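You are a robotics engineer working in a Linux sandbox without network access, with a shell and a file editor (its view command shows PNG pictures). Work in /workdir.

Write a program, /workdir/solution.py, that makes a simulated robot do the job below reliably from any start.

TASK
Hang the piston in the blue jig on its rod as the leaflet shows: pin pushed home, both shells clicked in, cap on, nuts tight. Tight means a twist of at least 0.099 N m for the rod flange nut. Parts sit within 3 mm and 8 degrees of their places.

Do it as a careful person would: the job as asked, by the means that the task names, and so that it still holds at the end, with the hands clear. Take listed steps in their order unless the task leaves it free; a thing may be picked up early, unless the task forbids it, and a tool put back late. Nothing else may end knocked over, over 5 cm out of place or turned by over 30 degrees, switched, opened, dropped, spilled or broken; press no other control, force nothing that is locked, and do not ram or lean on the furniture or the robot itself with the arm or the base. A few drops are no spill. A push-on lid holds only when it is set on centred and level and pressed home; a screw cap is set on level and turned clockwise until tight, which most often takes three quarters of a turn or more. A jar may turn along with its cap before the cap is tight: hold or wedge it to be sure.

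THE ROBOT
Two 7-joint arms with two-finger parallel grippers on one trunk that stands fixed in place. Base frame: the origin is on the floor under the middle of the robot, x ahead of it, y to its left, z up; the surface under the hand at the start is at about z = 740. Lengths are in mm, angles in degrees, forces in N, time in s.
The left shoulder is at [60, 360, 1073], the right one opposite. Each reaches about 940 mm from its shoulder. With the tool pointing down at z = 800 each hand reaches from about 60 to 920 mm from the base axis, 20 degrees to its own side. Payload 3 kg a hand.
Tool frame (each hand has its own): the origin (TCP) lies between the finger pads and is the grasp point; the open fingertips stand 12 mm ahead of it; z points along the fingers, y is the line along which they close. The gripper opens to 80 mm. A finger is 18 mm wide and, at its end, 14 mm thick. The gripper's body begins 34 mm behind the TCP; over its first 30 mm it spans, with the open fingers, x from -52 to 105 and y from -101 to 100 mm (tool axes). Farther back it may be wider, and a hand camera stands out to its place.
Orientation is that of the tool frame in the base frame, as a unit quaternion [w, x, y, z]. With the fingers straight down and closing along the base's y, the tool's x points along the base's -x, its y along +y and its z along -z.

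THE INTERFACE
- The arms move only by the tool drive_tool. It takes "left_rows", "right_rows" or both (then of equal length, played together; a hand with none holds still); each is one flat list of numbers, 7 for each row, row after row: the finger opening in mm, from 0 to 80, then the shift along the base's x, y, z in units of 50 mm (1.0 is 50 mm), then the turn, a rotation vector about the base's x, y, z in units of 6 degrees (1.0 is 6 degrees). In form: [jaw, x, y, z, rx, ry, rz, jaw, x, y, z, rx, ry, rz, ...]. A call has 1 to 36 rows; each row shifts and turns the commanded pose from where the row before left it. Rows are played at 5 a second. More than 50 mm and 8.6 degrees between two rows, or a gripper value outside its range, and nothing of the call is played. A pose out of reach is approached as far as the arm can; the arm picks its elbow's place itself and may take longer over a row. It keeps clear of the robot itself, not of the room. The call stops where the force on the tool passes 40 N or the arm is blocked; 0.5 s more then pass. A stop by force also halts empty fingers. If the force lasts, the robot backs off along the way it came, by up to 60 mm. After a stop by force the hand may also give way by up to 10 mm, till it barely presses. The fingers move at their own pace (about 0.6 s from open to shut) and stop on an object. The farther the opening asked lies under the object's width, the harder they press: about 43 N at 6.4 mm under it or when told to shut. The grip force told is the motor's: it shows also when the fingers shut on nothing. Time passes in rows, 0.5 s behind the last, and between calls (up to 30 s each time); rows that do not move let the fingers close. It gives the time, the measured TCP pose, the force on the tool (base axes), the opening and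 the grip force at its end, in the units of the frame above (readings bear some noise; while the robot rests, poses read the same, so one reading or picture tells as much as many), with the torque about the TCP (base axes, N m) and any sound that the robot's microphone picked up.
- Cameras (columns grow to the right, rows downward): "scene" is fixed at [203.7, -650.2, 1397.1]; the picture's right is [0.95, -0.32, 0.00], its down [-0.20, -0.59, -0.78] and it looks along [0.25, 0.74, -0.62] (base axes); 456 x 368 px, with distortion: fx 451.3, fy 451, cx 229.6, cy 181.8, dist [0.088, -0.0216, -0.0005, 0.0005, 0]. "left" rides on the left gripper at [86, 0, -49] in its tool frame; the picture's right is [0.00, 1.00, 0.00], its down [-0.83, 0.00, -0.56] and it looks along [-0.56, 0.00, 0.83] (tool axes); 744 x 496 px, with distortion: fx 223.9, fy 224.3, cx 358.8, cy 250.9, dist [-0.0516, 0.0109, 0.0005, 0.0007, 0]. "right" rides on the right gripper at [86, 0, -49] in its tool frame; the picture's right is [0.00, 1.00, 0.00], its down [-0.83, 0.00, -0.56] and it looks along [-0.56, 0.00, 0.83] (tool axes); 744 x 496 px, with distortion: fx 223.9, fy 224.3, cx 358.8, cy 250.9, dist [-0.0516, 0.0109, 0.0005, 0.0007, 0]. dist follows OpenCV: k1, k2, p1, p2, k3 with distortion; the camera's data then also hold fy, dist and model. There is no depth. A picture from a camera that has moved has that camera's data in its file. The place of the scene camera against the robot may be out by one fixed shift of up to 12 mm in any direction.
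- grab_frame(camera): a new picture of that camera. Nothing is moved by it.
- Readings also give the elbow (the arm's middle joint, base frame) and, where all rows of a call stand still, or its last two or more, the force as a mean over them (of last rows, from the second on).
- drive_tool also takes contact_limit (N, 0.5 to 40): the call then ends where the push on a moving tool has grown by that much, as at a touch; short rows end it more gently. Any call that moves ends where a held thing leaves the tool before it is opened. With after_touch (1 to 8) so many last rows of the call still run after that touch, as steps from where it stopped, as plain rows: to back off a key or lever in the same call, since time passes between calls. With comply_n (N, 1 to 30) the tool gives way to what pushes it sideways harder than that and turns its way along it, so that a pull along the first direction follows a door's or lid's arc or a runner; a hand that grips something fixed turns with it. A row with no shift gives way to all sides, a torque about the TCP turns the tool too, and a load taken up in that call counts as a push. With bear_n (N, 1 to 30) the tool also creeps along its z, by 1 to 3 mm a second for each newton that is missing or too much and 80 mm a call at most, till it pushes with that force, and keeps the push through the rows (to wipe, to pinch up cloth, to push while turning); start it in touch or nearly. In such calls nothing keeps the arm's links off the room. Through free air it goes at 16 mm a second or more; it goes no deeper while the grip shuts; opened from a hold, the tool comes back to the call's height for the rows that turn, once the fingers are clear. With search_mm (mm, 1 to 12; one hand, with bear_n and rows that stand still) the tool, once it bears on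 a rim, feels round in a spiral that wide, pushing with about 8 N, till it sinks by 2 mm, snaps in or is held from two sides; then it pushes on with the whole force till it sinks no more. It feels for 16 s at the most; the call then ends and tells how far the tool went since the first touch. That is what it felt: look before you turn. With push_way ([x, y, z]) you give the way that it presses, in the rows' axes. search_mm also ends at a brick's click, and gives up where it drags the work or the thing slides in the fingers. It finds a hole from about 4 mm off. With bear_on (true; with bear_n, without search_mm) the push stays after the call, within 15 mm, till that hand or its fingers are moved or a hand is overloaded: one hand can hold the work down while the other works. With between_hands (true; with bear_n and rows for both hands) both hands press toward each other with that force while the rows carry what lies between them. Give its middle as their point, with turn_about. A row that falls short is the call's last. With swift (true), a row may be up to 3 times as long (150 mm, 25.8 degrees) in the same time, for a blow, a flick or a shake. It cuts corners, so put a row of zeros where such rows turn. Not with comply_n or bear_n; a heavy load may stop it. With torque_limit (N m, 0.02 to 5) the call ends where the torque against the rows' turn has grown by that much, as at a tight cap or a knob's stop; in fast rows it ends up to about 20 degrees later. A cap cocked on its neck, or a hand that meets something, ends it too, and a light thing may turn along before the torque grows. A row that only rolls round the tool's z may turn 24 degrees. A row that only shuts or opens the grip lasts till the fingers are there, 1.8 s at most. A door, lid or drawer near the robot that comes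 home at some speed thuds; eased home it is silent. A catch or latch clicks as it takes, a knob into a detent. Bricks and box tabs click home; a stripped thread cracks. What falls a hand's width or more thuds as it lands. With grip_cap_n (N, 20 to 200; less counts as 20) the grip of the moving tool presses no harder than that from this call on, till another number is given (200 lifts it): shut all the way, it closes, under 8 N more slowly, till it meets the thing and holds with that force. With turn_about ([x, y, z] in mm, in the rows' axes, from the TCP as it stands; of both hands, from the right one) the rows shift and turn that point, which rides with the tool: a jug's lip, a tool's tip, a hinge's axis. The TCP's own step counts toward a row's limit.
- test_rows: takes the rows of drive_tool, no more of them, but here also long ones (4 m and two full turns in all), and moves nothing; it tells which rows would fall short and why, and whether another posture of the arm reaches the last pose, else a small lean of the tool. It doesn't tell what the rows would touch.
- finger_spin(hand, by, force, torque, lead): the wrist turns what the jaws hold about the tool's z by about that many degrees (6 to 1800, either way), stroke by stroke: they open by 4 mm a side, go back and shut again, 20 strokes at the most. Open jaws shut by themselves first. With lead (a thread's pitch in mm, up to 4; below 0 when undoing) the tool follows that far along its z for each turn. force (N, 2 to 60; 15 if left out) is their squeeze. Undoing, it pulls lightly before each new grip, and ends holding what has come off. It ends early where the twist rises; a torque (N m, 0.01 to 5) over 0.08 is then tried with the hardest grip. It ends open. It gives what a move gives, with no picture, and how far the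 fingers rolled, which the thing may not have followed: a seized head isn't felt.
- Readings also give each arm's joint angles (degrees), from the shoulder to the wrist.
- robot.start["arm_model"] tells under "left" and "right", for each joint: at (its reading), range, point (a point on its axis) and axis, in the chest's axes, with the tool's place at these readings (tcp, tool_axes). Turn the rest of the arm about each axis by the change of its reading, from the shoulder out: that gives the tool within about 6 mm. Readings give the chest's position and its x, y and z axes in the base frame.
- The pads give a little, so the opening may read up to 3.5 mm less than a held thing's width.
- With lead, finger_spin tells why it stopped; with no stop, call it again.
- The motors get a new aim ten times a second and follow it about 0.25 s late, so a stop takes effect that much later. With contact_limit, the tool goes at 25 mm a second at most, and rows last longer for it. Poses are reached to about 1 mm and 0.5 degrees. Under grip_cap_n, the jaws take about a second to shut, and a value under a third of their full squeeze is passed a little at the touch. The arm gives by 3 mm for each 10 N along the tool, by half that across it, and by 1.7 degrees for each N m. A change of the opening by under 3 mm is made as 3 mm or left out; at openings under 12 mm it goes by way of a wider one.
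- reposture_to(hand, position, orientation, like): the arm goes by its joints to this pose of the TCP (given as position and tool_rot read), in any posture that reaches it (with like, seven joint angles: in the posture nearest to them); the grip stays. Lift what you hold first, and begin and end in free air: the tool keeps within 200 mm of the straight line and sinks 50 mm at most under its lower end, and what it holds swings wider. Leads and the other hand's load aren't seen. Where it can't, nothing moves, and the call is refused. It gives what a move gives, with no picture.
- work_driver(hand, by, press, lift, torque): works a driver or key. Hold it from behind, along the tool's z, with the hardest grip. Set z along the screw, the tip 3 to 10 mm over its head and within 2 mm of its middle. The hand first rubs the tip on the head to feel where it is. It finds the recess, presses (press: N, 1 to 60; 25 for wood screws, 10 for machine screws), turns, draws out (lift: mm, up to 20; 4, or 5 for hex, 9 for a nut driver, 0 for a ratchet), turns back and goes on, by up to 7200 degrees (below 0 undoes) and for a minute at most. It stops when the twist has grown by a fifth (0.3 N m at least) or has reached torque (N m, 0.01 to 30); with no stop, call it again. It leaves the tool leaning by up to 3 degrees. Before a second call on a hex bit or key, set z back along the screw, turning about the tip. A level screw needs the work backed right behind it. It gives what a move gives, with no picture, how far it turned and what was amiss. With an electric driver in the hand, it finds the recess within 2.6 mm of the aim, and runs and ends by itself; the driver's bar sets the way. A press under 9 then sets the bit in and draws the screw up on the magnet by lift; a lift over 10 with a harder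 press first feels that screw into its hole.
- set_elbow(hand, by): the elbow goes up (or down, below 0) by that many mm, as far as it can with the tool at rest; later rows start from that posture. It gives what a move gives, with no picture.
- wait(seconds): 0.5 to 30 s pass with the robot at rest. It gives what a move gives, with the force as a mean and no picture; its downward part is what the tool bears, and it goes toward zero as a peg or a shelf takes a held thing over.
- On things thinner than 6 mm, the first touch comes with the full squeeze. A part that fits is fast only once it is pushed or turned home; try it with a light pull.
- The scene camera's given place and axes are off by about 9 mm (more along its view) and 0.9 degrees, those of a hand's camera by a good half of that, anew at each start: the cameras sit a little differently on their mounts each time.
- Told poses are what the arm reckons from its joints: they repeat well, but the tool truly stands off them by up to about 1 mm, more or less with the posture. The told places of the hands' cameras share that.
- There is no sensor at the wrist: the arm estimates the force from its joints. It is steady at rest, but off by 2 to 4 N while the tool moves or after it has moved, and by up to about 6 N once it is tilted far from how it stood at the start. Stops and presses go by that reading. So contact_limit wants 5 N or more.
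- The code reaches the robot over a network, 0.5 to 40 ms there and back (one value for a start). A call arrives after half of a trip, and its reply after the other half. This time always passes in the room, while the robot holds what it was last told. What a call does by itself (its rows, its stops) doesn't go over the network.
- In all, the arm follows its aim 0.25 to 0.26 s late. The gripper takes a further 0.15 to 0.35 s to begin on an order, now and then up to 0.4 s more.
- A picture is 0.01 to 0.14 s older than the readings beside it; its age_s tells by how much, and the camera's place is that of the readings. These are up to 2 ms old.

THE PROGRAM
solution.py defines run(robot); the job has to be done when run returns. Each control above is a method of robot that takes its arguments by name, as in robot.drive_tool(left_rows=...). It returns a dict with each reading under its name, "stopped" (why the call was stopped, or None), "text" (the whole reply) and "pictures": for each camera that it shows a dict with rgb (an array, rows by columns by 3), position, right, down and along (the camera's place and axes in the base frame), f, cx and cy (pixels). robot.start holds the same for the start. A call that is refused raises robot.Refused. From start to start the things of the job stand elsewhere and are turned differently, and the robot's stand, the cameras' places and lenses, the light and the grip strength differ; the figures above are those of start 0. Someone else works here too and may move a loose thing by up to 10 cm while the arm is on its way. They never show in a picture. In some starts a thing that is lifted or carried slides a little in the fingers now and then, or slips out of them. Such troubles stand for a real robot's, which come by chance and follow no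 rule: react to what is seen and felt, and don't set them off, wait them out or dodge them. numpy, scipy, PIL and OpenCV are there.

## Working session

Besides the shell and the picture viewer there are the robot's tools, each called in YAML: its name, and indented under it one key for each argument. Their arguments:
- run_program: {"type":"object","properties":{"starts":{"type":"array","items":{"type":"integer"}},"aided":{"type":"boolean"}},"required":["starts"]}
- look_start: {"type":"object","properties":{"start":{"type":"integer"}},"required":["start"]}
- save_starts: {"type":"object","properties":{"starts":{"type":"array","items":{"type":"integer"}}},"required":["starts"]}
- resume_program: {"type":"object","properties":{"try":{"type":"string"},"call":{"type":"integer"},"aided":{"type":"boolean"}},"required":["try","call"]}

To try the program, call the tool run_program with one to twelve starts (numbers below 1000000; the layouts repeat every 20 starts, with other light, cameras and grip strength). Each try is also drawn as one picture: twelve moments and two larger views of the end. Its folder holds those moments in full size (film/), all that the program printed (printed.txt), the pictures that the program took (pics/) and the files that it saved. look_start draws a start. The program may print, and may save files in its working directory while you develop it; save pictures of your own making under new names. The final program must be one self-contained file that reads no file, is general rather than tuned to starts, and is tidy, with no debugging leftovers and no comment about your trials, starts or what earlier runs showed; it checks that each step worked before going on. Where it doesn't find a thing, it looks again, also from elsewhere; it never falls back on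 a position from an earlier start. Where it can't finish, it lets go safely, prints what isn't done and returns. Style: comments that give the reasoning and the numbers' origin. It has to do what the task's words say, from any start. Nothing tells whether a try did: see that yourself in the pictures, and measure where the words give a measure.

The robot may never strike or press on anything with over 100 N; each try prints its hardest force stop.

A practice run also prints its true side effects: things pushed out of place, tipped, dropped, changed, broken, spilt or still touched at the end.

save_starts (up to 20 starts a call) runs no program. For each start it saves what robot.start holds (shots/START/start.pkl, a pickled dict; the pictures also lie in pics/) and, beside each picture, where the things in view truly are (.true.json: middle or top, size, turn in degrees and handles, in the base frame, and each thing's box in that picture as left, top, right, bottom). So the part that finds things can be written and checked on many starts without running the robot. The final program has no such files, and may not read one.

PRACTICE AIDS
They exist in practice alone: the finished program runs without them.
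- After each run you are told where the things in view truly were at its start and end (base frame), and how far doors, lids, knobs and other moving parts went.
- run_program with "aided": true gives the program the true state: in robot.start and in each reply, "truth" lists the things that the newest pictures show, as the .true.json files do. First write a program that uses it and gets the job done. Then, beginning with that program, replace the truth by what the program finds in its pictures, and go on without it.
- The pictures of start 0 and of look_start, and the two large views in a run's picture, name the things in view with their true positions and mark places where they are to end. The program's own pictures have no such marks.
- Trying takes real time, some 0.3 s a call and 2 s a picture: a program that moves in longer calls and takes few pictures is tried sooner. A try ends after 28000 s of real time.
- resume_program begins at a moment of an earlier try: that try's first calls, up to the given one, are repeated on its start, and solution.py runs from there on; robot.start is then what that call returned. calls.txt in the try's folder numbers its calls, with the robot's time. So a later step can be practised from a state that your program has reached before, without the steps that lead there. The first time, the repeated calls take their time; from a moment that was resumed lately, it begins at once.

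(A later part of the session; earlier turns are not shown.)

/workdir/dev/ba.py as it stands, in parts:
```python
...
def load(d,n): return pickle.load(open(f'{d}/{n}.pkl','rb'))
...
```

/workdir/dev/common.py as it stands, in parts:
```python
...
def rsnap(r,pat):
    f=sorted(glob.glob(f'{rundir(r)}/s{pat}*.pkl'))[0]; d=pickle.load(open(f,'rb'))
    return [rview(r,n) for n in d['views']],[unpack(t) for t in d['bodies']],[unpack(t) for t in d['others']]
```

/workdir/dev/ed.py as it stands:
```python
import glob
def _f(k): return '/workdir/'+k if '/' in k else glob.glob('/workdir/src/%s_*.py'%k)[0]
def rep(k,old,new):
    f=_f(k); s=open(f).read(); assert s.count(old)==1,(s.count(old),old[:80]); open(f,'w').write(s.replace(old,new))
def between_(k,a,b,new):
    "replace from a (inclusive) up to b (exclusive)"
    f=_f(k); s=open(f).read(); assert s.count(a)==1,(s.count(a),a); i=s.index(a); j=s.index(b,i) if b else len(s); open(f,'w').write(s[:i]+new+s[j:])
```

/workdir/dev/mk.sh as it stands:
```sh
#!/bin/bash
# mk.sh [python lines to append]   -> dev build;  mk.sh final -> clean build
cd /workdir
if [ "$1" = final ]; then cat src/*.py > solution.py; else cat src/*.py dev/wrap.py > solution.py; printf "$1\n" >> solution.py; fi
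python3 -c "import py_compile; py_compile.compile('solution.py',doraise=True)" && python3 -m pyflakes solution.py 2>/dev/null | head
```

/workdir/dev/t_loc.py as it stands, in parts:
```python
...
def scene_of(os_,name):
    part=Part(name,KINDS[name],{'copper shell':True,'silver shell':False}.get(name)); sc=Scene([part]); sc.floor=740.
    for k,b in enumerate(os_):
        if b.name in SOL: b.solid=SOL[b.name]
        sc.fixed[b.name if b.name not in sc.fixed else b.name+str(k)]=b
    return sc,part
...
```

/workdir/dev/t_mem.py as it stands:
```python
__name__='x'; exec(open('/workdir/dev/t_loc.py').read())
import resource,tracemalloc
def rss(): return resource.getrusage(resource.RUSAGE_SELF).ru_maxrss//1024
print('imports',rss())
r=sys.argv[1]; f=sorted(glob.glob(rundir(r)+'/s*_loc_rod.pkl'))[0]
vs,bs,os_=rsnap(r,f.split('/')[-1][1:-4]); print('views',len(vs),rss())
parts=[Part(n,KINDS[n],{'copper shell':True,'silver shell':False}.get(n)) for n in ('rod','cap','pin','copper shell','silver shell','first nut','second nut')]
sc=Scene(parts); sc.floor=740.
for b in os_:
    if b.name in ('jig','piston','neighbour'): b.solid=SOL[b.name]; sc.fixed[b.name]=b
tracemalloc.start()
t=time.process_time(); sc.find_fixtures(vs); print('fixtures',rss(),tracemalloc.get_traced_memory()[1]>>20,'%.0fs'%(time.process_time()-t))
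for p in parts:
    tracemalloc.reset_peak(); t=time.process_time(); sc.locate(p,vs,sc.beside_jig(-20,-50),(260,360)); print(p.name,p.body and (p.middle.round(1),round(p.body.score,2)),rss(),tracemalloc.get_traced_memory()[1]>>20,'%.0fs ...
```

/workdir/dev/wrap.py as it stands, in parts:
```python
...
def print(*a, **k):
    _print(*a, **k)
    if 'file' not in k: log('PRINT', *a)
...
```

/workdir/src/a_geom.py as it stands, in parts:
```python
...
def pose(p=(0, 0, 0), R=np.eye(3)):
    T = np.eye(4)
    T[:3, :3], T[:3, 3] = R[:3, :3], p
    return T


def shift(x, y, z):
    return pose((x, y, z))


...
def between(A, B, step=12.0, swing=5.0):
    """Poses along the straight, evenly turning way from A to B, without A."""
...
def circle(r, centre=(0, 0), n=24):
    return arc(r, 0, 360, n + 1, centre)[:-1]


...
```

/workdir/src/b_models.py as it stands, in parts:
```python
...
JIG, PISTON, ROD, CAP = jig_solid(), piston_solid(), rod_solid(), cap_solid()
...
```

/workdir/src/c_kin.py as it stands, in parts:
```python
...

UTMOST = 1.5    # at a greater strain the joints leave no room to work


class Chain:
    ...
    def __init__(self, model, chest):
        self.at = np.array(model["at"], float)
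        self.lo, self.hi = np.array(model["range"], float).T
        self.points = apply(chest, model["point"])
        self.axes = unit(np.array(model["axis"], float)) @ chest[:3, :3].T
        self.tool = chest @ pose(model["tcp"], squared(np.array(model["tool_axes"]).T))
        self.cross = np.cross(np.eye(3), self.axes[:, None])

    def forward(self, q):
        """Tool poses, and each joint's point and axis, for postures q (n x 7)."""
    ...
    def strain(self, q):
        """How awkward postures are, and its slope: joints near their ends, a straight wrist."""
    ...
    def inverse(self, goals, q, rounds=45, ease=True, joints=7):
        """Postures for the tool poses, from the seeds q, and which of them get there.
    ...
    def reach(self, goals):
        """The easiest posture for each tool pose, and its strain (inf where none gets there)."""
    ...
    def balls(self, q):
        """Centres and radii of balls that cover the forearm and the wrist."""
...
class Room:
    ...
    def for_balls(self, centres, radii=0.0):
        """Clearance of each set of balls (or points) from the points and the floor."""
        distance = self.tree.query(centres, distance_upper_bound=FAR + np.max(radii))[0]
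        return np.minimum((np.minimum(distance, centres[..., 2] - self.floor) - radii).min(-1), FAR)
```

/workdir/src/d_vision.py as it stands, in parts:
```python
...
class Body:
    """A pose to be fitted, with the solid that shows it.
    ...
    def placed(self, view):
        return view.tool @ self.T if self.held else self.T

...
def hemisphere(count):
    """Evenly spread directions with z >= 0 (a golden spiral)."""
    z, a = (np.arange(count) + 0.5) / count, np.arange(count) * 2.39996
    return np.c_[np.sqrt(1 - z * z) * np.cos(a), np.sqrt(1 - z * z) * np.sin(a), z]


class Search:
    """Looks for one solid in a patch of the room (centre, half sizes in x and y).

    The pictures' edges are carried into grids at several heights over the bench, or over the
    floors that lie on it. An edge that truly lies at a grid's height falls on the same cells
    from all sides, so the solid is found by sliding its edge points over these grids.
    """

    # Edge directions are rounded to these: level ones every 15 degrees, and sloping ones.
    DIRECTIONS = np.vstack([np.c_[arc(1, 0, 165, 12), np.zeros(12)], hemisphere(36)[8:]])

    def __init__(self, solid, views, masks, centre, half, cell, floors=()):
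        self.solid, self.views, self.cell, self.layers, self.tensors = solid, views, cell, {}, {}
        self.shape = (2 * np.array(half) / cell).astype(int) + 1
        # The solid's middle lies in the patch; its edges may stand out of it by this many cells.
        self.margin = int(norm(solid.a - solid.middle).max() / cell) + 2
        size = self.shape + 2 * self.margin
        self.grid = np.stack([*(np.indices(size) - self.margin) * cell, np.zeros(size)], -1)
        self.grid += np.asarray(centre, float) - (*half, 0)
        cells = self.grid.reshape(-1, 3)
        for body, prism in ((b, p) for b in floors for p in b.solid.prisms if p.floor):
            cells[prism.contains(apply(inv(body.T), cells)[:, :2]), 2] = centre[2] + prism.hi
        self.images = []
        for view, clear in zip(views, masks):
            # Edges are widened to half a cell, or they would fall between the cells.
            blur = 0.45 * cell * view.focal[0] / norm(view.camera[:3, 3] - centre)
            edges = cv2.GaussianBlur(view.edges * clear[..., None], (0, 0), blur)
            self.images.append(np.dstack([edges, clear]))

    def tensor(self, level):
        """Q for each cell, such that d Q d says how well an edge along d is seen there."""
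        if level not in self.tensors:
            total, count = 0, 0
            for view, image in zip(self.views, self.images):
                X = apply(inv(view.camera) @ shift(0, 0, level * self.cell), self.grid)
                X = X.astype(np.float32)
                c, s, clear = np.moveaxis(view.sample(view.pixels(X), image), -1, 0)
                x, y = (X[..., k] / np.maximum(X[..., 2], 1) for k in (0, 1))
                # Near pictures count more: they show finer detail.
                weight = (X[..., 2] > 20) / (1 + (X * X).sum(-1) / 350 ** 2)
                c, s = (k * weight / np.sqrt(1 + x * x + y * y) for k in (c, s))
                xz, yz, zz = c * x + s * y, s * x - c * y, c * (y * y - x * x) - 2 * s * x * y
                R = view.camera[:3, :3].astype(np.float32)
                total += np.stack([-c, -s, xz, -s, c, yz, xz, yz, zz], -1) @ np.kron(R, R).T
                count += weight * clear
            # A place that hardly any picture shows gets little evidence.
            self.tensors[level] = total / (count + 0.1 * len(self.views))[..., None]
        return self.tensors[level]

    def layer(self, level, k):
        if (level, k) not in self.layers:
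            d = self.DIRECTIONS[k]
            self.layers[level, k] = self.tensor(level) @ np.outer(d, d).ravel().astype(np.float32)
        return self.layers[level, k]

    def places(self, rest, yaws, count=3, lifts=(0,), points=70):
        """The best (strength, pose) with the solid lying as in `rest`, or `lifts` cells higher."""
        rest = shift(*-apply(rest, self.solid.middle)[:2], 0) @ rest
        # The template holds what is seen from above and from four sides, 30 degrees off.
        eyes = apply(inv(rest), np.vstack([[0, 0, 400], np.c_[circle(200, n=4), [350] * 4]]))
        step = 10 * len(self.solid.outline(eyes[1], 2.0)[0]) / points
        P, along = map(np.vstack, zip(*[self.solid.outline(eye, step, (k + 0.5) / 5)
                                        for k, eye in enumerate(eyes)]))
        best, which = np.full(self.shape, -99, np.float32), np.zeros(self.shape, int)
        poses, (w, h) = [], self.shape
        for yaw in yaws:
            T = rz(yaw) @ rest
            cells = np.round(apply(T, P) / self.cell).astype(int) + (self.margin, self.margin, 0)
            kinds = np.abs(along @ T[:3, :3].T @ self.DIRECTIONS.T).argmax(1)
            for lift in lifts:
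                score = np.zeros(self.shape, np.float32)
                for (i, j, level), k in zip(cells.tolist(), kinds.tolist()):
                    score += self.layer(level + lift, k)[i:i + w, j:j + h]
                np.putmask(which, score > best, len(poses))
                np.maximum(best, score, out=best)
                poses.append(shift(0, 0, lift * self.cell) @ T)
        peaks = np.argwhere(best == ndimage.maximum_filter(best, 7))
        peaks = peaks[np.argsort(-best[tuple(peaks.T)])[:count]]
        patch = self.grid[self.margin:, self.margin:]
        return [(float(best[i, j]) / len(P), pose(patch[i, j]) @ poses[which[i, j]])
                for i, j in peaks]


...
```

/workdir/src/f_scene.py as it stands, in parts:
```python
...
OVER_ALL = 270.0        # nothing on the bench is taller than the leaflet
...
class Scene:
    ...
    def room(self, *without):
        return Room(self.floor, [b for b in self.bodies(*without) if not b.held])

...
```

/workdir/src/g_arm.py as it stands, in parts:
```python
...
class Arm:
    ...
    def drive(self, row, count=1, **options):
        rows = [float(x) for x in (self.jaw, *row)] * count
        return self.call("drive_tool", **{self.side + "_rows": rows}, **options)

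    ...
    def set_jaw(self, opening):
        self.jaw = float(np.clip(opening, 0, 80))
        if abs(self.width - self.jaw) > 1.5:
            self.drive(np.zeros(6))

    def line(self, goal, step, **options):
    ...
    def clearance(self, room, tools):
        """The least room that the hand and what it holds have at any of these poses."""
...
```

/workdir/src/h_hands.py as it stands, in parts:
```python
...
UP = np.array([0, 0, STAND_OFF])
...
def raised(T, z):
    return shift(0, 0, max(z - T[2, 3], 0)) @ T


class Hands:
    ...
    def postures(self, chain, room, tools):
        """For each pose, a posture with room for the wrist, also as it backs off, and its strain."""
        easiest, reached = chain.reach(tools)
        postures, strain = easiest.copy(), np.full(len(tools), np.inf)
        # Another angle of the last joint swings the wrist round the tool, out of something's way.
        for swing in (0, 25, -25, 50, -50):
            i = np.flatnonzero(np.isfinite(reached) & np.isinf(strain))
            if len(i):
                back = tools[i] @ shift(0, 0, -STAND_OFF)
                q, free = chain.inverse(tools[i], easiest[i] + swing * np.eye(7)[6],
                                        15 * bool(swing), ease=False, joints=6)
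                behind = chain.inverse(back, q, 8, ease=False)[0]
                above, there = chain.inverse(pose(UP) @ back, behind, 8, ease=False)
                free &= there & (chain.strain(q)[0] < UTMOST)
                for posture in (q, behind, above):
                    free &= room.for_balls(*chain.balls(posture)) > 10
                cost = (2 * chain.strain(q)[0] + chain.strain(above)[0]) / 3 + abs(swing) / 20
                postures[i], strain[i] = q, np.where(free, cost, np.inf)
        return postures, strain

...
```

```bash
cd /workdir && J=1 A=1 W=230 python3 dev/l.py 037_start57 "drop cost 12.9" "no clear way" | head -30; J=1 W=200 python3 dev/l.py 037_start57 "no clear way" "no clear way" 1 | head; echo;  J=1 A=1 W=230 python3 dev/l.py 037_start50 "#345" "#368"; ls runs/037_start57/s05*
```

```text
  drop cost 12.9 at [629.4,271.4,778.5] tool tilt 90 yaw -130 up [0,1,0]
  #354 l repos [700.8,202.5,806.1] w 22.1 J [5,41,10,101,-10,39,-72]
  #355 l repos [687.2,205.5,818] w 22.1 J [3,46,10,87,6,65,-40]
  #356 l repos [674.1,208.8,829.5] w 22.1 J [-1,54,10,73,21,88,-12]
  #357 l repos [660.9,209.6,842.2] w 22.1 J [-6,64,11,62,35,106,18]
  #358 l repos [646.4,210.7,852.9] w 22.1 J [-12,72,14,58,48,118,45]
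  #359 l repos [625.5,267,852.9] w 22.1 J [-16,68,11,65,45,120,40]
  slid? 0.65 [-0.5,0,0.2] -0.0
  refit cap held sc0.66 moved [-0.3,0,0.1] [0,-0.1,0] at [620.1,259.9,824.1] err [-0.1,1.1,-0.1] tilt 90 yaw -40.0
  #361 l drive [625.1,266.4,835.8] w 22.1 J [-15,71,11,62,45,120,39]
  #362 l drive<8> [625.1,266.8,813] w 22.1 J [-15,75,11,59,44,120,39]
  #363 l drive<8> [625.9,266.9,808.1] w 22.1 J [-15,76,11,58,44,120,40] T8
  #364 l drive [625.9,267,808.1] w 30.0 J [-15,76,11,58,44,120,39]
  #365 l drive [652,301.9,807] w 30.0 J [-19,98,35,21,28,131,56]
  #366 l drive [652.2,301.7,807.4] w 30.0 J [-19,98,35,21,28,131,56]
 APPROACH cap to_go [21.2 11.2 11.2 21.7]
  #367 l drive [652.2,301.7,807.4] w 36.0 J [-19,98,35,21,28,131,56]
  HOP FAILED to [569.2,251.7,818.5] tilt 90 yaw 145
  HOP FAILED to [420,200,1080] tilt 0 yaw -0
  HOP FAILED to [569.2,251.7,818.5] tilt 90 yaw 145
  HOP FAILED to [569.2,111.7,818.5] tilt 90 yaw 145
PRINT Setback: there is no clear way for the left arm
PRINT Setback: there is no clear way for the left arm
=== fit_cap
 APPROACH cap to_go [21.2 11.2 11.2 21.7]
  HOP FAILED to [573.6,252.5,838.4] tilt 66 yaw -170
  HOP FAILED to [420,200,1080] tilt 0 yaw -0
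  HOP FAILED to [573.6,252.5,838.4] tilt 66 yaw -170
  HOP FAILED to [573.6,112.5,878.4] tilt 66 yaw -170
PRINT Setback: there is no clear way for the left arm

  #345 l repos [688.3,263.2,857.7] w 0.0 J [2,30,0,113,69,41,-123] stopped (left hand): the held thing left the tool; the commanded pose is now the measured one SETBACK the cap slipped out of the fingers
PRINT Setback: the cap slipped out of the fingers
=== fit_cap
 LOOK_AROUND
  #346 l drive [688.4,263.3,857.2] w 80.1 J [2,30,0,113,69,41,-123]
  #347 l repos [684,260,858.8] w 80.1 J [4,32,0,107,34,47,-58]
  #348 l repos [679.2,257.6,859.6] w 80.1 J [7,32,2,105,-1,48,10]
  #350 l repos [696.8,284.8,857.1] w 80.1 J [6,36,-6,100,34,56,54]
  #352 l repos [691.7,276.3,858.1] w 80.1 J [5,34,0,102,12,51,-1]
  #353 l repos [686.6,268.3,860.4] w 80.1 J [4,32,5,106,-10,45,-59]
 locate cap half (150,150): [669.6,291.5,754] up [0,0,1] sc0.64 err [-0.6,0.5,0] tilt 180 yaw -152.0
 APPROACH cap to_go [21.2 11.2 11.2 21.7]
  #355 l drive [686.9,268.4,860.3] w 36.0 J [4,32,5,106,-10,45,-59]
  #356 l repos [706.5,276.2,815] w 36.0 J [11,43,-3,91,-1,57,-13]
  #358 l drive [688,255.6,804.7] w 36.0 J [10,40,1,100,-14,48,-41]
  locate cap half (25,25): [669.9,291.7,754] up [0,0,1] sc0.71 err [-0.9,0.3,0] tilt 180 yaw -152.0
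 PICK cap left grip 10 open 36 cost 9.7 [684.3,264.4,760.8] tilt 12 yaw -62
  #360 l drive [688,255.6,804.7] w 36.0 J [10,40,1,100,-13,48,-41]
  #361 l drive<8> [684,264.4,759.9] w 36.0 J [10,45,1,100,-14,44,-41]
  #362 l drive [683.4,263.2,760.3] w 21.9 J [10,44,1,100,-14,44,-41] stopped in row 1 (left hand): the force on the tool passed its limit at 40 N
  #363 l drive [682.8,263.5,805.6] w 0.0 J [10,39,1,102,-14,48,-42] SETBACK the cap slipped out of the fingers
PRINT Setback: the cap slipped out of the fingers
=== fit_cap
 LOOK_AROUND
  #364 l drive [682.8,263.5,805.5] w 79.8 J [10,39,1,102,-14,48,-42]
  #365 l repos [695.1,290.7,857.3] w 79.8 J [5,46,1,79,1,80,5]
  #367 l repos [675.1,317.5,857.5] w 79.8 J [3,32,-4,105,33,55,52]
  #369 l repos [670.3,308.6,858.8] w 79.8 J [2,30,1,108,10,49,-4]
  #370 l repos [665.2,301.1,860.2] w 79.8 J [2,28,4,113,-10,42,-61]
 locate cap half (150,150): [668.1,292.1,754] up [0,0,1] sc0.65 
 APPROACH cap to_go [21.2 11.2 11.2 21.7]
  #372 l drive [665,301,859.9] w 36.0 J [2,28,4,113,-10,42,-61]
  #373 l repos [649.1,298.9,814.5] w 36.0 J [5,34,2,108,-5,50,-11]
  #375 l drive [703.1,228,815.1] w 36.0 J [8,42,7,94,-17,53,-37]
  #377 l drive [659.6,308.9,805.3] w 36.0 J [2,35,5,109,-18,44,-41]
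  locate cap half (25,25): [668.2,292.1,754] up [0,0,1] sc0.72 
 PICK cap left grip 7 open 36 cost 9.8 [654.5,317.8,760.8] tilt 12 yaw -62
  #379 l drive [659.5,309,805.1] w 36.0 J [2,35,5,109,-18,44,-42]
  #380 l drive<8> [654.4,318.6,761.1] w 36.0 J [2,40,4,109,-20,39,-41]
  #381 l drive [654.3,318.5,761] w 21.9 J [2,40,4,109,-20,39,-41]
  #382 l drive [654.8,318.2,804.7] w 21.9 J [1,34,5,110,-18,44,-42]
 CHOSE to fit the cap: left #0 cost 1.2 [701,78.7,915.8] tilt 12 yaw -90
 #383 l repos [671,206.6,805.8] w 21.9 J [9,40,8,101,-18,50,-34]
 #384 l repos [660.4,205.4,890.6] w 21.9 J [12,30,5,103,-13,57,-30]
 #385 l repos [648.9,201.4,976.9] w 21.9 J [16,21,1,102,-7,67,-29]
 #386 l repos [682.2,71.9,976.3] w 21.9 J [23,36,4,78,-7,76,-21]
 #388 l drive [682,72.3,991.1] w 21.9 J [23,36,4,77,-7,78,-21]
 #389 l repos [700.9,79,991.6] w 21.9 J [20,35,8,80,-16,72,-57]
 #390 l drive [700.9,79.3,966.7] w 21.9 J [20,36,8,81,-16,69,-56]
 slid? 0.76 [-4.2,0,2.3] -1.0
 refit cap held sc0.71 moved [-0.1,0,0.2] [0,-0.6,0] at [701.6,49.6,959.5] err [-0.6,0.4,0.5] tilt 180 yaw -179.0
 refit rod sc0.57 moved [-0.1,-0.3,0] [0,0.1,0.1] at [701,49.2,851.5] err [0,-0.2,-0.5] tilt 0 yaw 0.0
 #392 l drive [700.9,79.5,967] w 21.9 J [20,36,8,81,-17,70,-56]
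 #393 l drive<8> [700.9,79.7,958.5] w 21.9 J [20,37,8,81,-17,69,-56]
 #394 l drive<6> [701,79.4,945.4] w 21.9 J [20,38,8,82,-17,68,-55]
 #395 l drive<8> [701.3,78.7,915.9] w 21.9 J [20,40,8,83,-17,64,-55] T14
 #396 l drive [700.6,79.2,915.9] w 30.0 J [20,39,8,84,-18,64,-54]
 #397 l drive [701.4,70.3,960] w 30.0 J [21,37,8,80,-17,69,-55]
=== fit_nut
 APPROACH first nut to_go [12.9 23.9 34.9]
  #398 l drive [701.2,69.8,984.1] w 30.0 J [21,36,8,79,-17,72,-56]
  #399 l repos [634.1,124.1,985.7] w 30.0 J [-7,21,32,107,-12,57,-64]
  #400 l repos [566.3,178.3,985.4] w 30.0 J [-37,8,58,127,-9,49,-73]
  #401 l drive [566.5,178.2,809.9] w 30.0 J [-20,32,37,127,-37,32,-54]
  #403 l drive [501.8,122.2,810.6] w 30.0 J [-22,31,46,133,-45,32,-80]
  #405 l drive [566.8,178.3,800.4] w 30.0 J [-26,36,43,126,-45,34,-89]
  locate first nut half (25,25): [566.5,178.1,746] up [0,0,1] sc0.50 err [-0.5,0.9,0] tilt 0 yaw 134.0
 PICK first nut left grip 0 open 29 cost 11.6 [566.5,178.1,755.2] tilt 0 yaw -136
  #407 l drive [566.7,178.5,800.4] w 30.0 J [-25,36,42,126,-45,34,-86]
  #408 l drive<8> [566.4,177.8,756.8] w 30.0 J [-21,41,36,124,-50,31,-82]
  #409 l drive [566.4,177.9,756.4] w 12.3 J [-21,41,36,124,-50,31,-82]
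  #410 l drive [566.3,177.6,800.7] w 12.3 J [-25,36,42,126,-44,34,-86]
 CHOSE to fit the first nut: left #1 cost 3.1 [701.3,19.3,941.2] tilt 0 yaw -60
 #411 l drive [566.5,178.3,975.8] w 12.3 J [-47,14,68,127,-17,50,-104]
 #412 l repos [634.6,98.7,975.2] w 12.3 J [-9,24,36,106,-9,54,-46]
 #413 l repos [701.9,19,975.5] w 12.3 J [25,37,4,78,-2,65,9]
 #414 l drive [701.8,18.9,972.4] w 12.3 J [25,38,4,78,-2,64,9]
 #416 l drive [701.6,19.2,986.4] w 12.3 J [25,37,4,78,-2,66,9]
 #417 l repos [701.9,19.2,987.1] w 12.3 J [21,37,10,77,-7,66,-28]
 #418 l drive [701.7,19,962.4] w 12.3 J [21,38,10,79,-7,63,-28]
 slid? 0.46 [-1.9,0,2.9] 1.0
 refit first nut held sc0.40 moved [0.7,0,0.2] [0,0.2,0] at [701.7,19.7,951.1] err [-0.7,0.3,-1.1] tilt 0 yaw -150.0
 refit rod sc0.56 moved [0.2,-0.1,0] [-0.1,0,-0.1] at [701.1,48.9,851.5] err [-0.1,0.1,-0.5] tilt 0 yaw 0.0
 #420 l drive [701.7,19.1,961.9] w 12.3 J [21,38,10,79,-7,63,-28]
 #421 l drive<8> [702.2,18.8,953.3] w 12.3 J [20,39,10,80,-7,62,-28]
 #422 l drive<6> [701.9,17.6,948.2] w 12.3 J [21,39,10,80,-7,61,-28] T13
 #423 l finge{'by': 600,'torque': 0.125,'lead': 1.25} [702.7,19.6,945.9] w 20.7 J [12,41,21,80,-15,62,-84] {'fingers rolled': 600,'strokes': 5}
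 #424 l drive<8> [702.7,19.7,943.4] w 20.7 J [12,41,21,80,-15,61,-84]
 #425 l finge{'by': 600,'torque': 0.125,'lead': 1.25} [701.9,21,942] w 21.6 J [4,43,32,80,-23,63,-140] {'fingers rolled': 600,'strokes': 5}
 #426 l drive<8> [701.9,21,941.9] w 21.6 J [4,43,32,80,-23,63,-140]
 #427 l finge{'by': 600,'torque': 0.125,'lead': 1.25} [701.9,21,941.5] w 21.6 J [-2,47,42,79,-31,65,-197] {'fingers rolled': 600,'strokes': 4}
 #428 l drive<8> [701.8,20.9,939.4] w 21.6 J [-2,47,41,80,-31,65,-197]
 #429 l finge{'by': 600,'torque': 0.125,'lead': 1.25} [701.6,19.6,937.7] w 21.6 J [17,40,14,80,-9,61,-42] the twist at the wrist rose to the torque asked for {'fingers rolled': 364,'strokes': 5}
 #430 l drive [701.6,19.6,937.7] w 24.6 J [17,40,14,80,-9,61,-42]
 #431 l drive [701.3,19.7,983.4] w 24.6 J [17,38,15,78,-8,66,-43]
=== square_up
 CHOSE to turn the piston back: left #1 cost 0.8 [701.3,49.2,926] tilt 0 yaw -90
 #432 l drive [701.3,19.6,983.2] w 39.6 J [17,38,15,78,-8,66,-43]
 #433 l drive [701.2,49.7,981.5] w 39.6 J [18,34,10,83,-6,63,-21]
 #435 l drive [701.7,-37,980.9] w 39.6 J [21,45,17,66,-12,71,-53]
 #437 l drive [701.2,49,971.3] w 39.6 J [13,36,17,83,-11,62,-58]
 refit rod sc0.57 moved [-0.6,0.3,0] [0,0,-3.5] at [700.5,49.2,851.5] err [-0.5,0.8,-0.5] tilt 0 yaw -4.0
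 #439 l drive [700.7,49.4,971.5] w 39.6 J [12,36,18,83,-11,63,-62]
 #440 l drive<8> [700.5,48.5,925.8] w 39.6 J [13,39,16,85,-12,58,-58]
 #441 l drive [701,49.4,925.9] w 21.9 J [13,39,16,85,-12,58,-58]
 #442 l drive [701,49.4,925.9] w 39.9 J [13,39,16,85,-12,58,-58]
 #443 l drive [700.7,49.5,970.9] w 39.9 J [12,36,18,84,-11,62,-62]
=== fit_nut
 APPROACH second nut to_go [12.9 23.9 34.9]
  #444 r drive [300,-660,989.9] w 28.8 J [-14,-27,-38,154,-22,50,-35]
  #445 l repos [600.4,202.2,976.5] w 39.9 J [9,10,10,120,-16,53,-41]
  #446 l repos [500.5,354.7,981] w 39.9 J [7,-10,-2,144,-20,50,-28]
  #447 l repos [451.2,429.9,982.2] w 39.9 J [2,-18,-8,152,-21,49,-26]
  #448 l repos [400.6,506.8,984.8] w 39.9 J [-3,-25,-18,157,-22,49,-26]
  #449 l repos [300.3,659.9,990.2] w 39.9 J [-14,-27,-38,154,-21,50,-35]
  #450 r repos [393.6,-560.7,944.8] w 28.8 J [0,-17,-32,155,-13,41,-13]
  #451 r repos [486.9,-461,899.9] w 28.8 J [10,0,-23,148,0,34,5] like [19,0,-33,148,0,34,5]
  #452 r repos [580.3,-361.9,854.7] w 28.8 J [31,20,-30,132,16,34,16]
  #453 r repos [673.4,-262.4,810.3] w 28.8 J [38,40,-30,109,31,39,21]
  #455 r drive [699.7,-342.1,810.1] w 28.8 J [36,45,-37,104,38,44,51]
  #457 r drive [673,-263.5,800.5] w 28.8 J [44,44,-37,109,39,40,57]
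  locate second nut half (25,25): [673.1,-262.7,746] up [0,0,1] sc0.60 err [-0.1,-0.3,0] tilt 0 yaw -161.0
 PICK second nut right grip 0 open 29 cost 11.6 [673.1,-262.7,755.2] tilt 0 yaw -75
  #459 r drive [673.5,-262.8,800.5] w 28.8 J [45,44,-37,108,39,41,59]
  #460 r drive<8> [673.2,-262.3,755.8] w 28.8 J [42,49,-33,106,42,37,57]
  #461 r drive [673.2,-262.5,755.7] w 12.3 J [42,49,-33,106,42,38,58]
  #462 r drive [672.9,-262.9,800.5] w 12.3 J [44,44,-36,109,39,41,60]
 CHOSE to fit the second nut: right #2 cost 3.1 [700.7,79.5,941.1] tilt 0 yaw 120
 #463 r repos [682.9,-150.4,799.9] w 12.3 J [49,48,-34,100,36,44,71]
 #464 r repos [681.1,-149.4,842.4] w 12.3 J [39,40,-23,98,23,51,17]
 #465 r repos [679,-148.9,885.6] w 12.3 J [29,34,-12,97,11,56,-39]
 #466 r repos [676.3,-148.9,928.6] w 12.3 J [18,29,0,99,2,57,-88]
 #467 r repos [674.9,-148.2,971] w 12.3 J [8,24,12,102,-6,56,-137]
 #468 r repos [687.5,-34.2,970.8] w 12.3 J [16,34,14,85,-9,62,-128]
 #469 r repos [701.1,79.7,970.8] w 12.3 J [27,52,14,54,-11,75,-121]
 #471 r drive [701.2,79.5,985] w 12.3 J [27,52,14,52,-11,77,-122]
 #472 r repos [701.2,79.2,986.5] w 12.3 J [30,51,9,53,-7,76,-83]
 #473 r drive [701.1,79.6,961.8] w 12.3 J [30,52,9,55,-7,73,-83]
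 slid? 0.50 [-0.3,0,0.4] -1.0
 refit first nut held sc0.50 moved [0.1,-0.1,0.1] [0,-0.2,0] at [702,78.4,950.9] err [-1,0.6,0.1] tilt 0 yaw 32.0
 refit rod sc0.53 moved [0.2,0.4,0] [0.2,-0.2,-0.6] at [700.8,49.7,851.5] err [-0.8,0.3,-0.5] tilt 0 yaw 0.0
 #475 r drive [700.8,79.2,961] w 12.3 J [30,52,9,57,-7,72,-82]
 #476 r drive<8> [701.1,79.6,952] w 12.3 J [30,52,9,57,-7,71,-82]
 #477 r drive<6> [701.4,80.3,946.1] w 12.3 J [30,52,9,57,-7,71,-82] T15
 #478 r finge{'by': 600,'torque': 0.125,'lead': 1.25} [701.6,79.7,944.9] w 21.6 J [30,53,7,56,-6,71,-23] {'fingers rolled': 600,'strokes': 5}
 #479 r drive<8> [701.5,79.6,942.6] w 21.6 J [30,53,7,57,-6,71,-23]
 #480 r finge{'by': 600,'torque': 0.125,'lead': 1.25} [702,78.8,941.8] w 21.6 J [34,53,1,56,0,72,36] {'fingers rolled': 600,'strokes': 5}
 #481 r drive<8> [701.9,79.2,940.9] w 21.6 J [34,53,1,56,0,72,36]
 #482 r finge{'by': 600,'torque': 0.125,'lead': 1.25} [701.1,80,940.1] w 21.6 J [38,53,-7,57,7,71,93] {'fingers rolled': 600,'strokes': 4}
 #483 r drive<8> [701.1,79.8,938.9] w 21.6 J [38,53,-7,57,7,71,93]
 #484 r finge{'by': 600,'torque': 0.125,'lead': 1.25} [700.8,80.2,938.2] w 21.6 J [34,53,1,57,0,71,47] the twist at the wrist rose to the torque asked for {'fingers rolled': 322,'strokes': 4}
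 #485 r drive [700.8,80.2,938.2] w 24.6 J [34,53,1,57,0,71,47]
 #486 r drive [701.3,79.8,983.3] w 24.6 J [34,52,1,52,0,76,47]
=== square_up
 CHOSE to turn the piston back: right #0 cost 0.8 [700.8,49.7,926] tilt 0 yaw 89
 #487 r drive [701.3,79.8,982.9] w 39.6 J [34,52,1,52,0,76,47]
 #488 r repos [701.2,64.6,981.7] w 39.6 J [27,49,11,58,-8,74,-21]
 #489 r repos [701.1,49.3,980.9] w 39.6 J [21,47,19,64,-15,72,-91]
 #491 r repos [700.8,50.4,971.5] w 39.6 J [26,46,10,64,-8,70,-53]
 refit rod sc0.38 moved [0.1,-0.2,0] [0,0,-3.2] at [700.9,49.5,851.5] err [-0.9,0.5,-0.5] tilt 0 yaw -6.0
 refit rod sc0.56 moved [-0.4,-0.4,0] [0.1,0,-5.3] at [700.4,49.3,851.4] err [-0.4,0.7,-0.4] tilt 0 yaw -6.0
 #493 r drive [700.6,49.5,971] w 39.6 J [27,46,9,65,-7,70,-48]
 #494 r drive<8> [700.4,48.9,924.7] w 39.6 J [26,48,10,68,-8,64,-54]
 #495 r drive [700,49.3,925.5] w 21.9 J [26,48,10,68,-8,64,-54]
 #496 r drive [700,49.3,925.4] w 39.9 J [26,48,10,68,-8,64,-54]
 #497 r drive [700,48.6,969.7] w 39.9 J [26,46,10,66,-7,69,-48]
=== stand_back
 #498 r repos [650.4,-39.9,973.3] w 39.9 J [25,28,6,94,-11,60,-38]
 #499 r repos [600.2,-128.4,975.7] w 39.9 J [24,14,2,115,-15,54,-28]
 #500 r repos [500.4,-304.8,980.7] w 39.9 J [17,-9,-5,143,-20,50,-16]
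 #501 r repos [450.9,-393.1,983.2] w 39.9 J [10,-19,-11,152,-22,50,-15]
 #502 r repos [400.1,-481.6,984.9] w 39.9 J [2,-27,-19,158,-23,51,-19]
 #503 r repos [350.5,-570.6,988.2] w 39.9 J [-7,-30,-29,158,-24,51,-26]
 #504 r repos [300,-660,990.6] w 39.9 J [-13,-28,-39,154,-22,51,-34]
PRINT Done: pin home,both shells clicked in,cap on,both nuts tight.
PRINT calls 504 views 85 time 1147 cpu 227
runs/037_start57/s052_loc_cap.pkl
runs/037_start57/s055_loc_cap.pkl
runs/037_start57/s058_loc_cap.pkl
runs/037_start57/s059_refit_cap_held.pkl
```

```bash
cd /workdir && cat > dev/t_stuck.py <<'E'
__name__='x'; exec(open('/workdir/dev/t_loc.py').read())
st0=pickle.load(open('/workdir/shots/0/start.pkl','rb'))
class Rob:
    Refused=KeyError
    def __init__(s): s.start=dict(st0)
vs,bs,os_=rsnap('037_start57','059_refit'); sc,part=scene_of(os_,'cap')
T=bs[0].placed(vs[-1]); T[2,3]=778.5; sc.fixed['cap']=Body(CAP,T)
h=Hands(Rob(),sc); room=sc.room(); arm=h.arms[0]; ch=arm.chain
print(ch.lo,ch.hi)
q=np.array([-19,98,35,21,28,131,56.]); T=ch.forward(q[None])[0][0]; print(T.round(2)); arm.readings['left_width']=36
print('clear',arm.clearance(room,T[None]),room.for_balls(*ch.balls(q[None])),ch.strain(q[None])[0])
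ups=np.array([shift(0,0,z)@T for z in range(0,200,25)]); print(ch.inverse(ups,np.tile(q,(8,1)),25,ease=False))
steps = np.array([shift(x, y, z) @ T for r in (70, 140) for z in (0, 40) for x, y in circle(r, n=8)])
tops = np.array([raised(step, room.floor + OVER_ALL) for step in steps])
qs, there = ch.inverse(steps, np.tile(q, (len(steps), 1)), 25, ease=False)
q_tops, rises = ch.inverse(tops, qs, 25, ease=False)
for k in np.flatnonzero(there): print((steps[k]-T)[:3,3].round(),rises[k],qs[k].round(),'%.0f %.0f %.0f'%(arm.clearance(room,between(T,steps[k])),arm.clearance(room,between(steps[k],tops[k],25)),room.for_balls(*ch.balls(np.linspace(q,qs[k],6))).min()))
E
python3 dev/t_stuck.py; grep -n "def between" -A10 src/a_geom.py
```

```text
[-164.  -99. -164.    6. -164.  -33. -209.] [164.  99. 164. 174. 164. 179. 119.]
[[ -0.    -0.76  -0.65 652.59]
 [  0.01   0.65  -0.76 298.34]
 [  1.    -0.01   0.01 811.42]
 [  0.     0.     0.     1.  ]]
clear 14.207215179945706 [19.92] [2.35]
(array([[-15.09,  94.  ,  28.05,  11.  ,  36.99, 135.47,  58.03],
       [-13.59,  94.  ,  27.18,  11.  ,  41.15, 138.46,  62.33],
       [-12.35,  94.  ,  26.15,  11.  ,  45.8 , 141.04,  67.  ],
       [-11.32,  94.  ,  25.98,  11.  ,  49.79, 143.16,  71.88],
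       [-10.4 ,  94.  ,  26.32,  11.  ,  53.34, 144.87,  76.78],
       [ -9.3 ,  94.  ,  28.63,  11.  ,  54.9 , 146.46,  81.63],
       [ -8.13,  94.  ,  31.21,  11.  ,  56.16, 147.86,  86.38],
       [ -6.96,  94.  ,  33.7 ,  11.  ,  57.45, 149.02,  91.01]]), array([False, False, False, False, False, False, False, False]))
92:def between(A, B, step=12.0, swing=5.0):
93-    """Poses along the straight, evenly turning way from A to B, without A."""
94-    distance, turned = gap(A, B)
95-    count = int(np.ceil(max(distance / step, turned / swing, 1)))
96-    d, w = B[:3, 3] - A[:3, 3], turn_of(B @ inv(A))
97-    return np.array([pose(A[:3, 3] + s * d, turn(s * w) @ A[:3, :3])
98-                     for s in np.arange(1, count + 1) / count])
99-
100-
101-# ---------------------------------------------------------------------------------------------
102-# Solids: unions of prisms, with their edges, their skin and an exact test of what they hide
```

```bash
cd /workdir && cat >> dev/t_stuck.py <<'E'
for rounds in (25,45):
  qs, there = ch.inverse(steps, np.tile(q, (len(steps), 1)), rounds)
  q_tops, rises = ch.inverse(tops, qs, 25)
  print(rounds,there.sum(),(there&rises).sum())
for k in np.flatnonzero(there): print((steps[k]-T)[:3,3].round(),rises[k],qs[k].round(),'%.0f %.0f %.0f'%(arm.clearance(room,between(T,steps[k])),arm.clearance(room,between(steps[k],tops[k],25)),room.for_balls(*ch.balls(np.linspace(q,qs[k],6))).min()))
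q0=np.array([-15,76,11,58,44,120,40.]); T0=ch.forward(q0[None])[0]
e,c=ch.reach(T0); print(e,c); print(h.postures(ch,sc.room(sc.fixed['cap']),T0))
back=T0@shift(0,0,-45); b=ch.inverse(back,e,8,ease=False); print(b,ch.strain(b[0])[0]); a=ch.inverse(pose(UP)@back,b[0],8,ease=False); print(a,ch.strain(a[0])[0])
E
python3 dev/t_stuck.py | tail -n +16
```

```text
45 0 0
[[-13.82  75.85   8.95  57.82  45.6  120.71  39.38]] [0.29]
(array([[ 42.64,  94.  , -85.04,  64.03,  96.89, 168.27, -10.62]]), array([inf]))
(array([[-16.23,  94.  ,  15.89,  25.31,  44.02, 131.33,  52.19]]), array([False])) [1.65]
(array([[-15.44,  80.01,   8.51,  43.59,  48.77, 129.23,  46.99]]), array([ True])) [0.45]
```

```bash
cd /workdir && cp -r src dev/src_bak5 && python3 - <<'E'
exec(open('/workdir/dev/ed.py').read())
rep('c','''        self.lo, self.hi = np.array(model["range"], float).T
''','''        self.lo, self.hi = np.array(model["range"], float).T
        self.lo[3] = STRETCHED      # past that the arm gets shorter again, and cannot come back
''')
rep('c','''UTMOST = 1.5    # at a greater strain the joints leave no room to work
''','''UTMOST = 1.5        # at a greater strain the joints leave no room to work
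STRETCHED = 27.0    # the elbow's angle at which, by its offsets, the arm is at its longest
''')
rep('h','''                behind = chain.inverse(back, q, 8, ease=False)[0]
                above, there = chain.inverse(pose(UP) @ back, behind, 8, ease=False)
                free &= there & (chain.strain(q)[0] < UTMOST)
''','''                behind, backs = chain.inverse(back, q, 8, ease=False)
                above, rises = chain.inverse(pose(UP) @ back, behind, 8, ease=False)
                free &= backs & rises & (chain.strain(q)[0] < UTMOST)
''')
rep('g','''        if abs(self.width - self.jaw) > 1.5:
            self.drive(np.zeros(6))
''','''        if abs(self.width - self.jaw) > 1.5 and self.drive(np.zeros(6)):
            self.aim = self.tool    # a stop by force halts the fingers too, short of their grip
            self.drive(np.zeros(6))
''')
between_('d','''            # A place that hardly any picture shows gets little evidence.''','''    def places(''','''            # A place that hardly any picture shows gets little evidence.
            mean = total / (count + 0.1 * len(self.views))[..., None]
            self.tensors[level] = np.clip(mean * self.UNIT, -127, 127).round().astype(np.int8)
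        return self.tensors[level]

''')
rep('d','''        poses, (w, h) = [], self.shape
''','''        poses, (w, h) = [], self.shape

        @lru_cache(300)
        def layer(level, k):
            d = self.DIRECTIONS[k].astype(np.float32)
            return (self.tensor(level) @ np.outer(d, d).ravel()).round().astype(np.int16)

''')
rep('d','''np.full(self.shape, -99, np.float32), np.zeros(self.shape, int)''','''np.zeros((2, *self.shape), np.int16)''')
rep('d','''score = np.zeros(self.shape, np.float32)''','''score = np.zeros(self.shape, np.int16)''')
rep('d','''self.layer(level + lift, k)''','''layer(level + lift, k)''')
rep('d','''float(best[i, j]) / len(P)''','''best[i, j] / self.UNIT / len(P)''')
rep('d','''self.solid, self.views, self.cell, self.layers, self.tensors = solid, views, cell, {}, {}''','''self.solid, self.views, self.cell, self.tensors = solid, views, cell, {}''')
rep('d','''hemisphere(36)[8:]])
''','''hemisphere(36)[8:]])
    UNIT = 100      # the grids are large, so they hold small whole numbers
''')
E
grep -n "^from\|^import" src/a_geom.py; sed -n '/def places/,/^def mount_from/p' src/d_vision.py
```

```text
11:from collections import namedtuple
12:from copy import copy
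13:from functools import cached_property, partial
14:from itertools import islice, product
16:import cv2
17:import numpy as np
18:from scipy import ndimage
19:from scipy.spatial import cKDTree
20:from scipy.spatial.transform import Rotation
    def places(self, rest, yaws, count=3, lifts=(0,), points=70):
        """The best (strength, pose) with the solid lying as in `rest`, or `lifts` cells higher."""
        rest = shift(*-apply(rest, self.solid.middle)[:2], 0) @ rest
        # The template holds what is seen from above and from four sides, 30 degrees off.
        eyes = apply(inv(rest), np.vstack([[0, 0, 400], np.c_[circle(200, n=4), [350] * 4]]))
        step = 10 * len(self.solid.outline(eyes[1], 2.0)[0]) / points
        P, along = map(np.vstack, zip(*[self.solid.outline(eye, step, (k + 0.5) / 5)
                                        for k, eye in enumerate(eyes)]))
        best, which = np.zeros((2, *self.shape), np.int16)
        poses, (w, h) = [], self.shape

        @lru_cache(300)
        def layer(level, k):
            d = self.DIRECTIONS[k].astype(np.float32)
            return (self.tensor(level) @ np.outer(d, d).ravel()).round().astype(np.int16)

        for yaw in yaws:
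            T = rz(yaw) @ rest
            cells = np.round(apply(T, P) / self.cell).astype(int) + (self.margin, self.margin, 0)
            kinds = np.abs(along @ T[:3, :3].T @ self.DIRECTIONS.T).argmax(1)
            for lift in lifts:
                score = np.zeros(self.shape, np.int16)
                for (i, j, level), k in zip(cells.tolist(), kinds.tolist()):
                    score += layer(level + lift, k)[i:i + w, j:j + h]
                np.putmask(which, score > best, len(poses))
                np.maximum(best, score, out=best)
                poses.append(shift(0, 0, lift * self.cell) @ T)
        peaks = np.argwhere(best == ndimage.maximum_filter(best, 7))
        peaks = peaks[np.argsort(-best[tuple(peaks.T)])[:count]]
        patch = self.grid[self.margin:, self.margin:]
        return [(best[i, j] / self.UNIT / len(P), pose(patch[i, j]) @ poses[which[i, j]])
                for i, j in peaks]


def mount_from_pads(view):
```

```bash
cd /workdir && python3 - <<'E'
exec(open('/workdir/dev/ed.py').read())
between_('d','''
        @lru_cache(300)''','''        for yaw in yaws:''','')
rep('d','score += layer(level','score += self.layer(level')
rep('d','''self.solid, self.views, self.cell, self.tensors = solid, views, cell, {}''','''self.solid, self.views, self.cell, self.layers, self.tensors = solid, views, cell, {}, {}''')
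rep('d','''    def places(''','''    def layer(self, level, k):
        if (level, k) not in self.layers:
            d = self.DIRECTIONS[k].astype(np.float32)
            seen = self.tensor(level) @ np.outer(d, d).ravel()
            self.layers[level, k] = seen.round().astype(np.int16)
        return self.layers[level, k]

    def places(''')
E
python3 dev/t_mem.py 036_start43; cat dev/m2.sh
```

```text
imports 83
views 10 196
fixtures 334 152 36s
rod (array([483.2,  80.4, 751. ]), 0.57) 334 92 12s
cap (array([689.2, 181.4, 754. ]), 0.51) 372 198 14s
pin (array([ 487.4, -193.6,  757. ]), 0.41) 411 227 17s
copper shell (array([ 380.6, -231.6,  749. ]), 0.69) 414 238 16s
silver shell (array([448.2, -67.4, 749. ]), 0.55) 415 238 22s
first nut (array([ 565.5, -147.1,  746. ]), 0.39) 415 166 29s
second nut (array([618.2, -97. , 746. ]), 0.35) 415 166 27s
#!/bin/bash
# m2.sh LISTA LISTB [seed] [slip]
cd /workdir; export OMP_NUM_THREADS=1
python3 dev/mock.py "$1" ${3:-1} ${4:-0} > /tmp/m0.txt 2>&1 &
python3 dev/mock.py "$2" ${3:-1} ${4:-0} > /tmp/m1.txt 2>&1; wait
cat /tmp/m0.txt /tmp/m1.txt | sed 's/Setback: //g; s/there is //g; s/| 1x Not done.*/FAILED/' | cut -c1-${W:-200}
```

```bash
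cd /workdir && W=150 dev/m2.sh "[0,1,2,3,4,5,6,7,8,9]" "[10,11,12,13,14,15,16,17,18,19]" 2>&1 | head -50; python3 dev/t_stuck.py | sed -n 6,16p
```

```text
0 calls 391 31s rr pr pr cr cr cr cr sr sr sr cr cr fl sl worst 1.4 | 
1 calls 345 21s rl* pr cl cl sl* sl cl cl fl sr worst 1.0 | 
2 calls 369 28s rr rr pl cl cl sl sl cr* cl fl sl worst 1.5 | 
      HOPFAIL left [369, 70, 790] t27 y-0 [ 74.  28.  -8. 149.  70. -22.  -4.] -> [273, 35, 802] t48 y-131 [ 46.  24.  25. 137. -56.  67. -14.]
3 calls 369 28s rr pl cr cr sr sl cl cl fr fr sr* worst 1.2 | 
4 calls 370 21s rl pr cr cr cr sr* sr cr cl fr sl worst 1.1 | 
5 calls 380 23s rr pr pr cr* cr sr sl cl cl fr sl* sl worst 1.3 | 
6 calls 350 21s rl* pr cr cr sr sr sl cl cl fl sl worst 1.2 | 
7 calls 382 29s rr pr pr cr cr cr cl* sl* sl cl cl fl sl worst 1.5 | 
8 calls 385 34s (early) (early) fl rr pr cr cr cl sl sl sl cl cl fl sl worst 1.5 | 
9 calls 384 22s rr* rl pr cr cr cr sl* sl cr cr fr sr worst 1.3 | 
10 calls 371 23s rl rl pl cl cl sr sl cl cl fl sr worst 1.2 | 
11 calls 380 36s (early) (early) cr* rr pr cr cr cr sr sr sr cr cr fr sr worst 1.2 | 
12 calls 375 21s rr pr cr cr cr sr sr sr cr cr fr sr worst 1.4 | 
      HOPFAIL right [594, -100, 966] t50 y180 [ -13.   12.   39.  130. -108.   26.  -59.] -> [587, -207, 815] t30 y-154 [ 44.  29. -21. 126. 115.   9.
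13 calls 369 21s rr pr cr cr cr sr sl cl cl fr sr worst 1.4 | 
14 calls 417 38s (early) (early) DRAG rr pl cl cl cl cl sl* sr sr cr cr fr sr worst 1.7 | 
      SHORT left [400, 2, 791] t31 y8 [ 57.  30.   1. 147.  34. -28.  27.]
      SHORT left [400, 2, 791] t31 y8 [ 57.  30.   1. 147.  34. -28.  26.]
      SHORT left [400, 2, 791] t31 y8 [ 56.  30.   2. 147.  35. -28.  25.]
      WHY second nut [  0. -73.   6.] yaw [ -0.  -0. -95.] 48
      WHY dragged second nut [ 23. -55.   0.] right [545, -83, 767] t35 y-100 1.9
15 calls 355 23s rl pr pr cr cr sr sr cr cl fl sr worst 1.1 | 
16 calls 367 25s rr pr cr cl cr* sr sr cr cr fl sl worst 1.9 | 
17 calls 391 34s (early) (early) cr rr pr pr cr* cr sr sl cl cl fl sl* sl worst 1.0 | 
18 calls 376 23s rr pr cr cr cr sl* sl sl cl cl fl sl worst 1.3 | 
19 calls 371 21s rr pr pr cr cr sr sl cl cl fl sl sl worst 1.3 | 
clear 14.207215179945706 [19.92] [5.68]
(array([[-22.11,  92.94,  34.47,  32.  ,  26.77, 126.75,  53.48],
       [-24.32,  85.02,  31.58,  42.87,  29.56, 123.65,  51.69],
       [-25.09,  79.83,  29.93,  48.63,  31.98, 122.8 ,  51.28],
       [-25.84,  75.7 ,  29.45,  52.73,  33.64, 122.46,  51.59],
       [-26.85,  72.29,  30.02,  55.89,  34.65, 122.28,  52.49],
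       [-27.74,  69.24,  30.65,  58.32,  35.75, 122.37,  53.61],
       [-28.54,  66.49,  31.32,  60.17,  36.93, 122.67,  54.92],
       [-29.27,  63.99,  32.01,  61.54,  38.2 , 123.11,  56.39]]), array([False,  True,  True,  True,  True,  True,  True,  True]))
[-49.  49.   0.] True [-30.  76.  25.  61.  28. 120.  40.] 14 39 20
[-70.   0.   0.] True [-29.  70.  25.  75.  30. 112.  38.] 0 11 20
```

```bash
cd /workdir && dev/mk.sh "TRIES=6"
```

```text
(no output)
```

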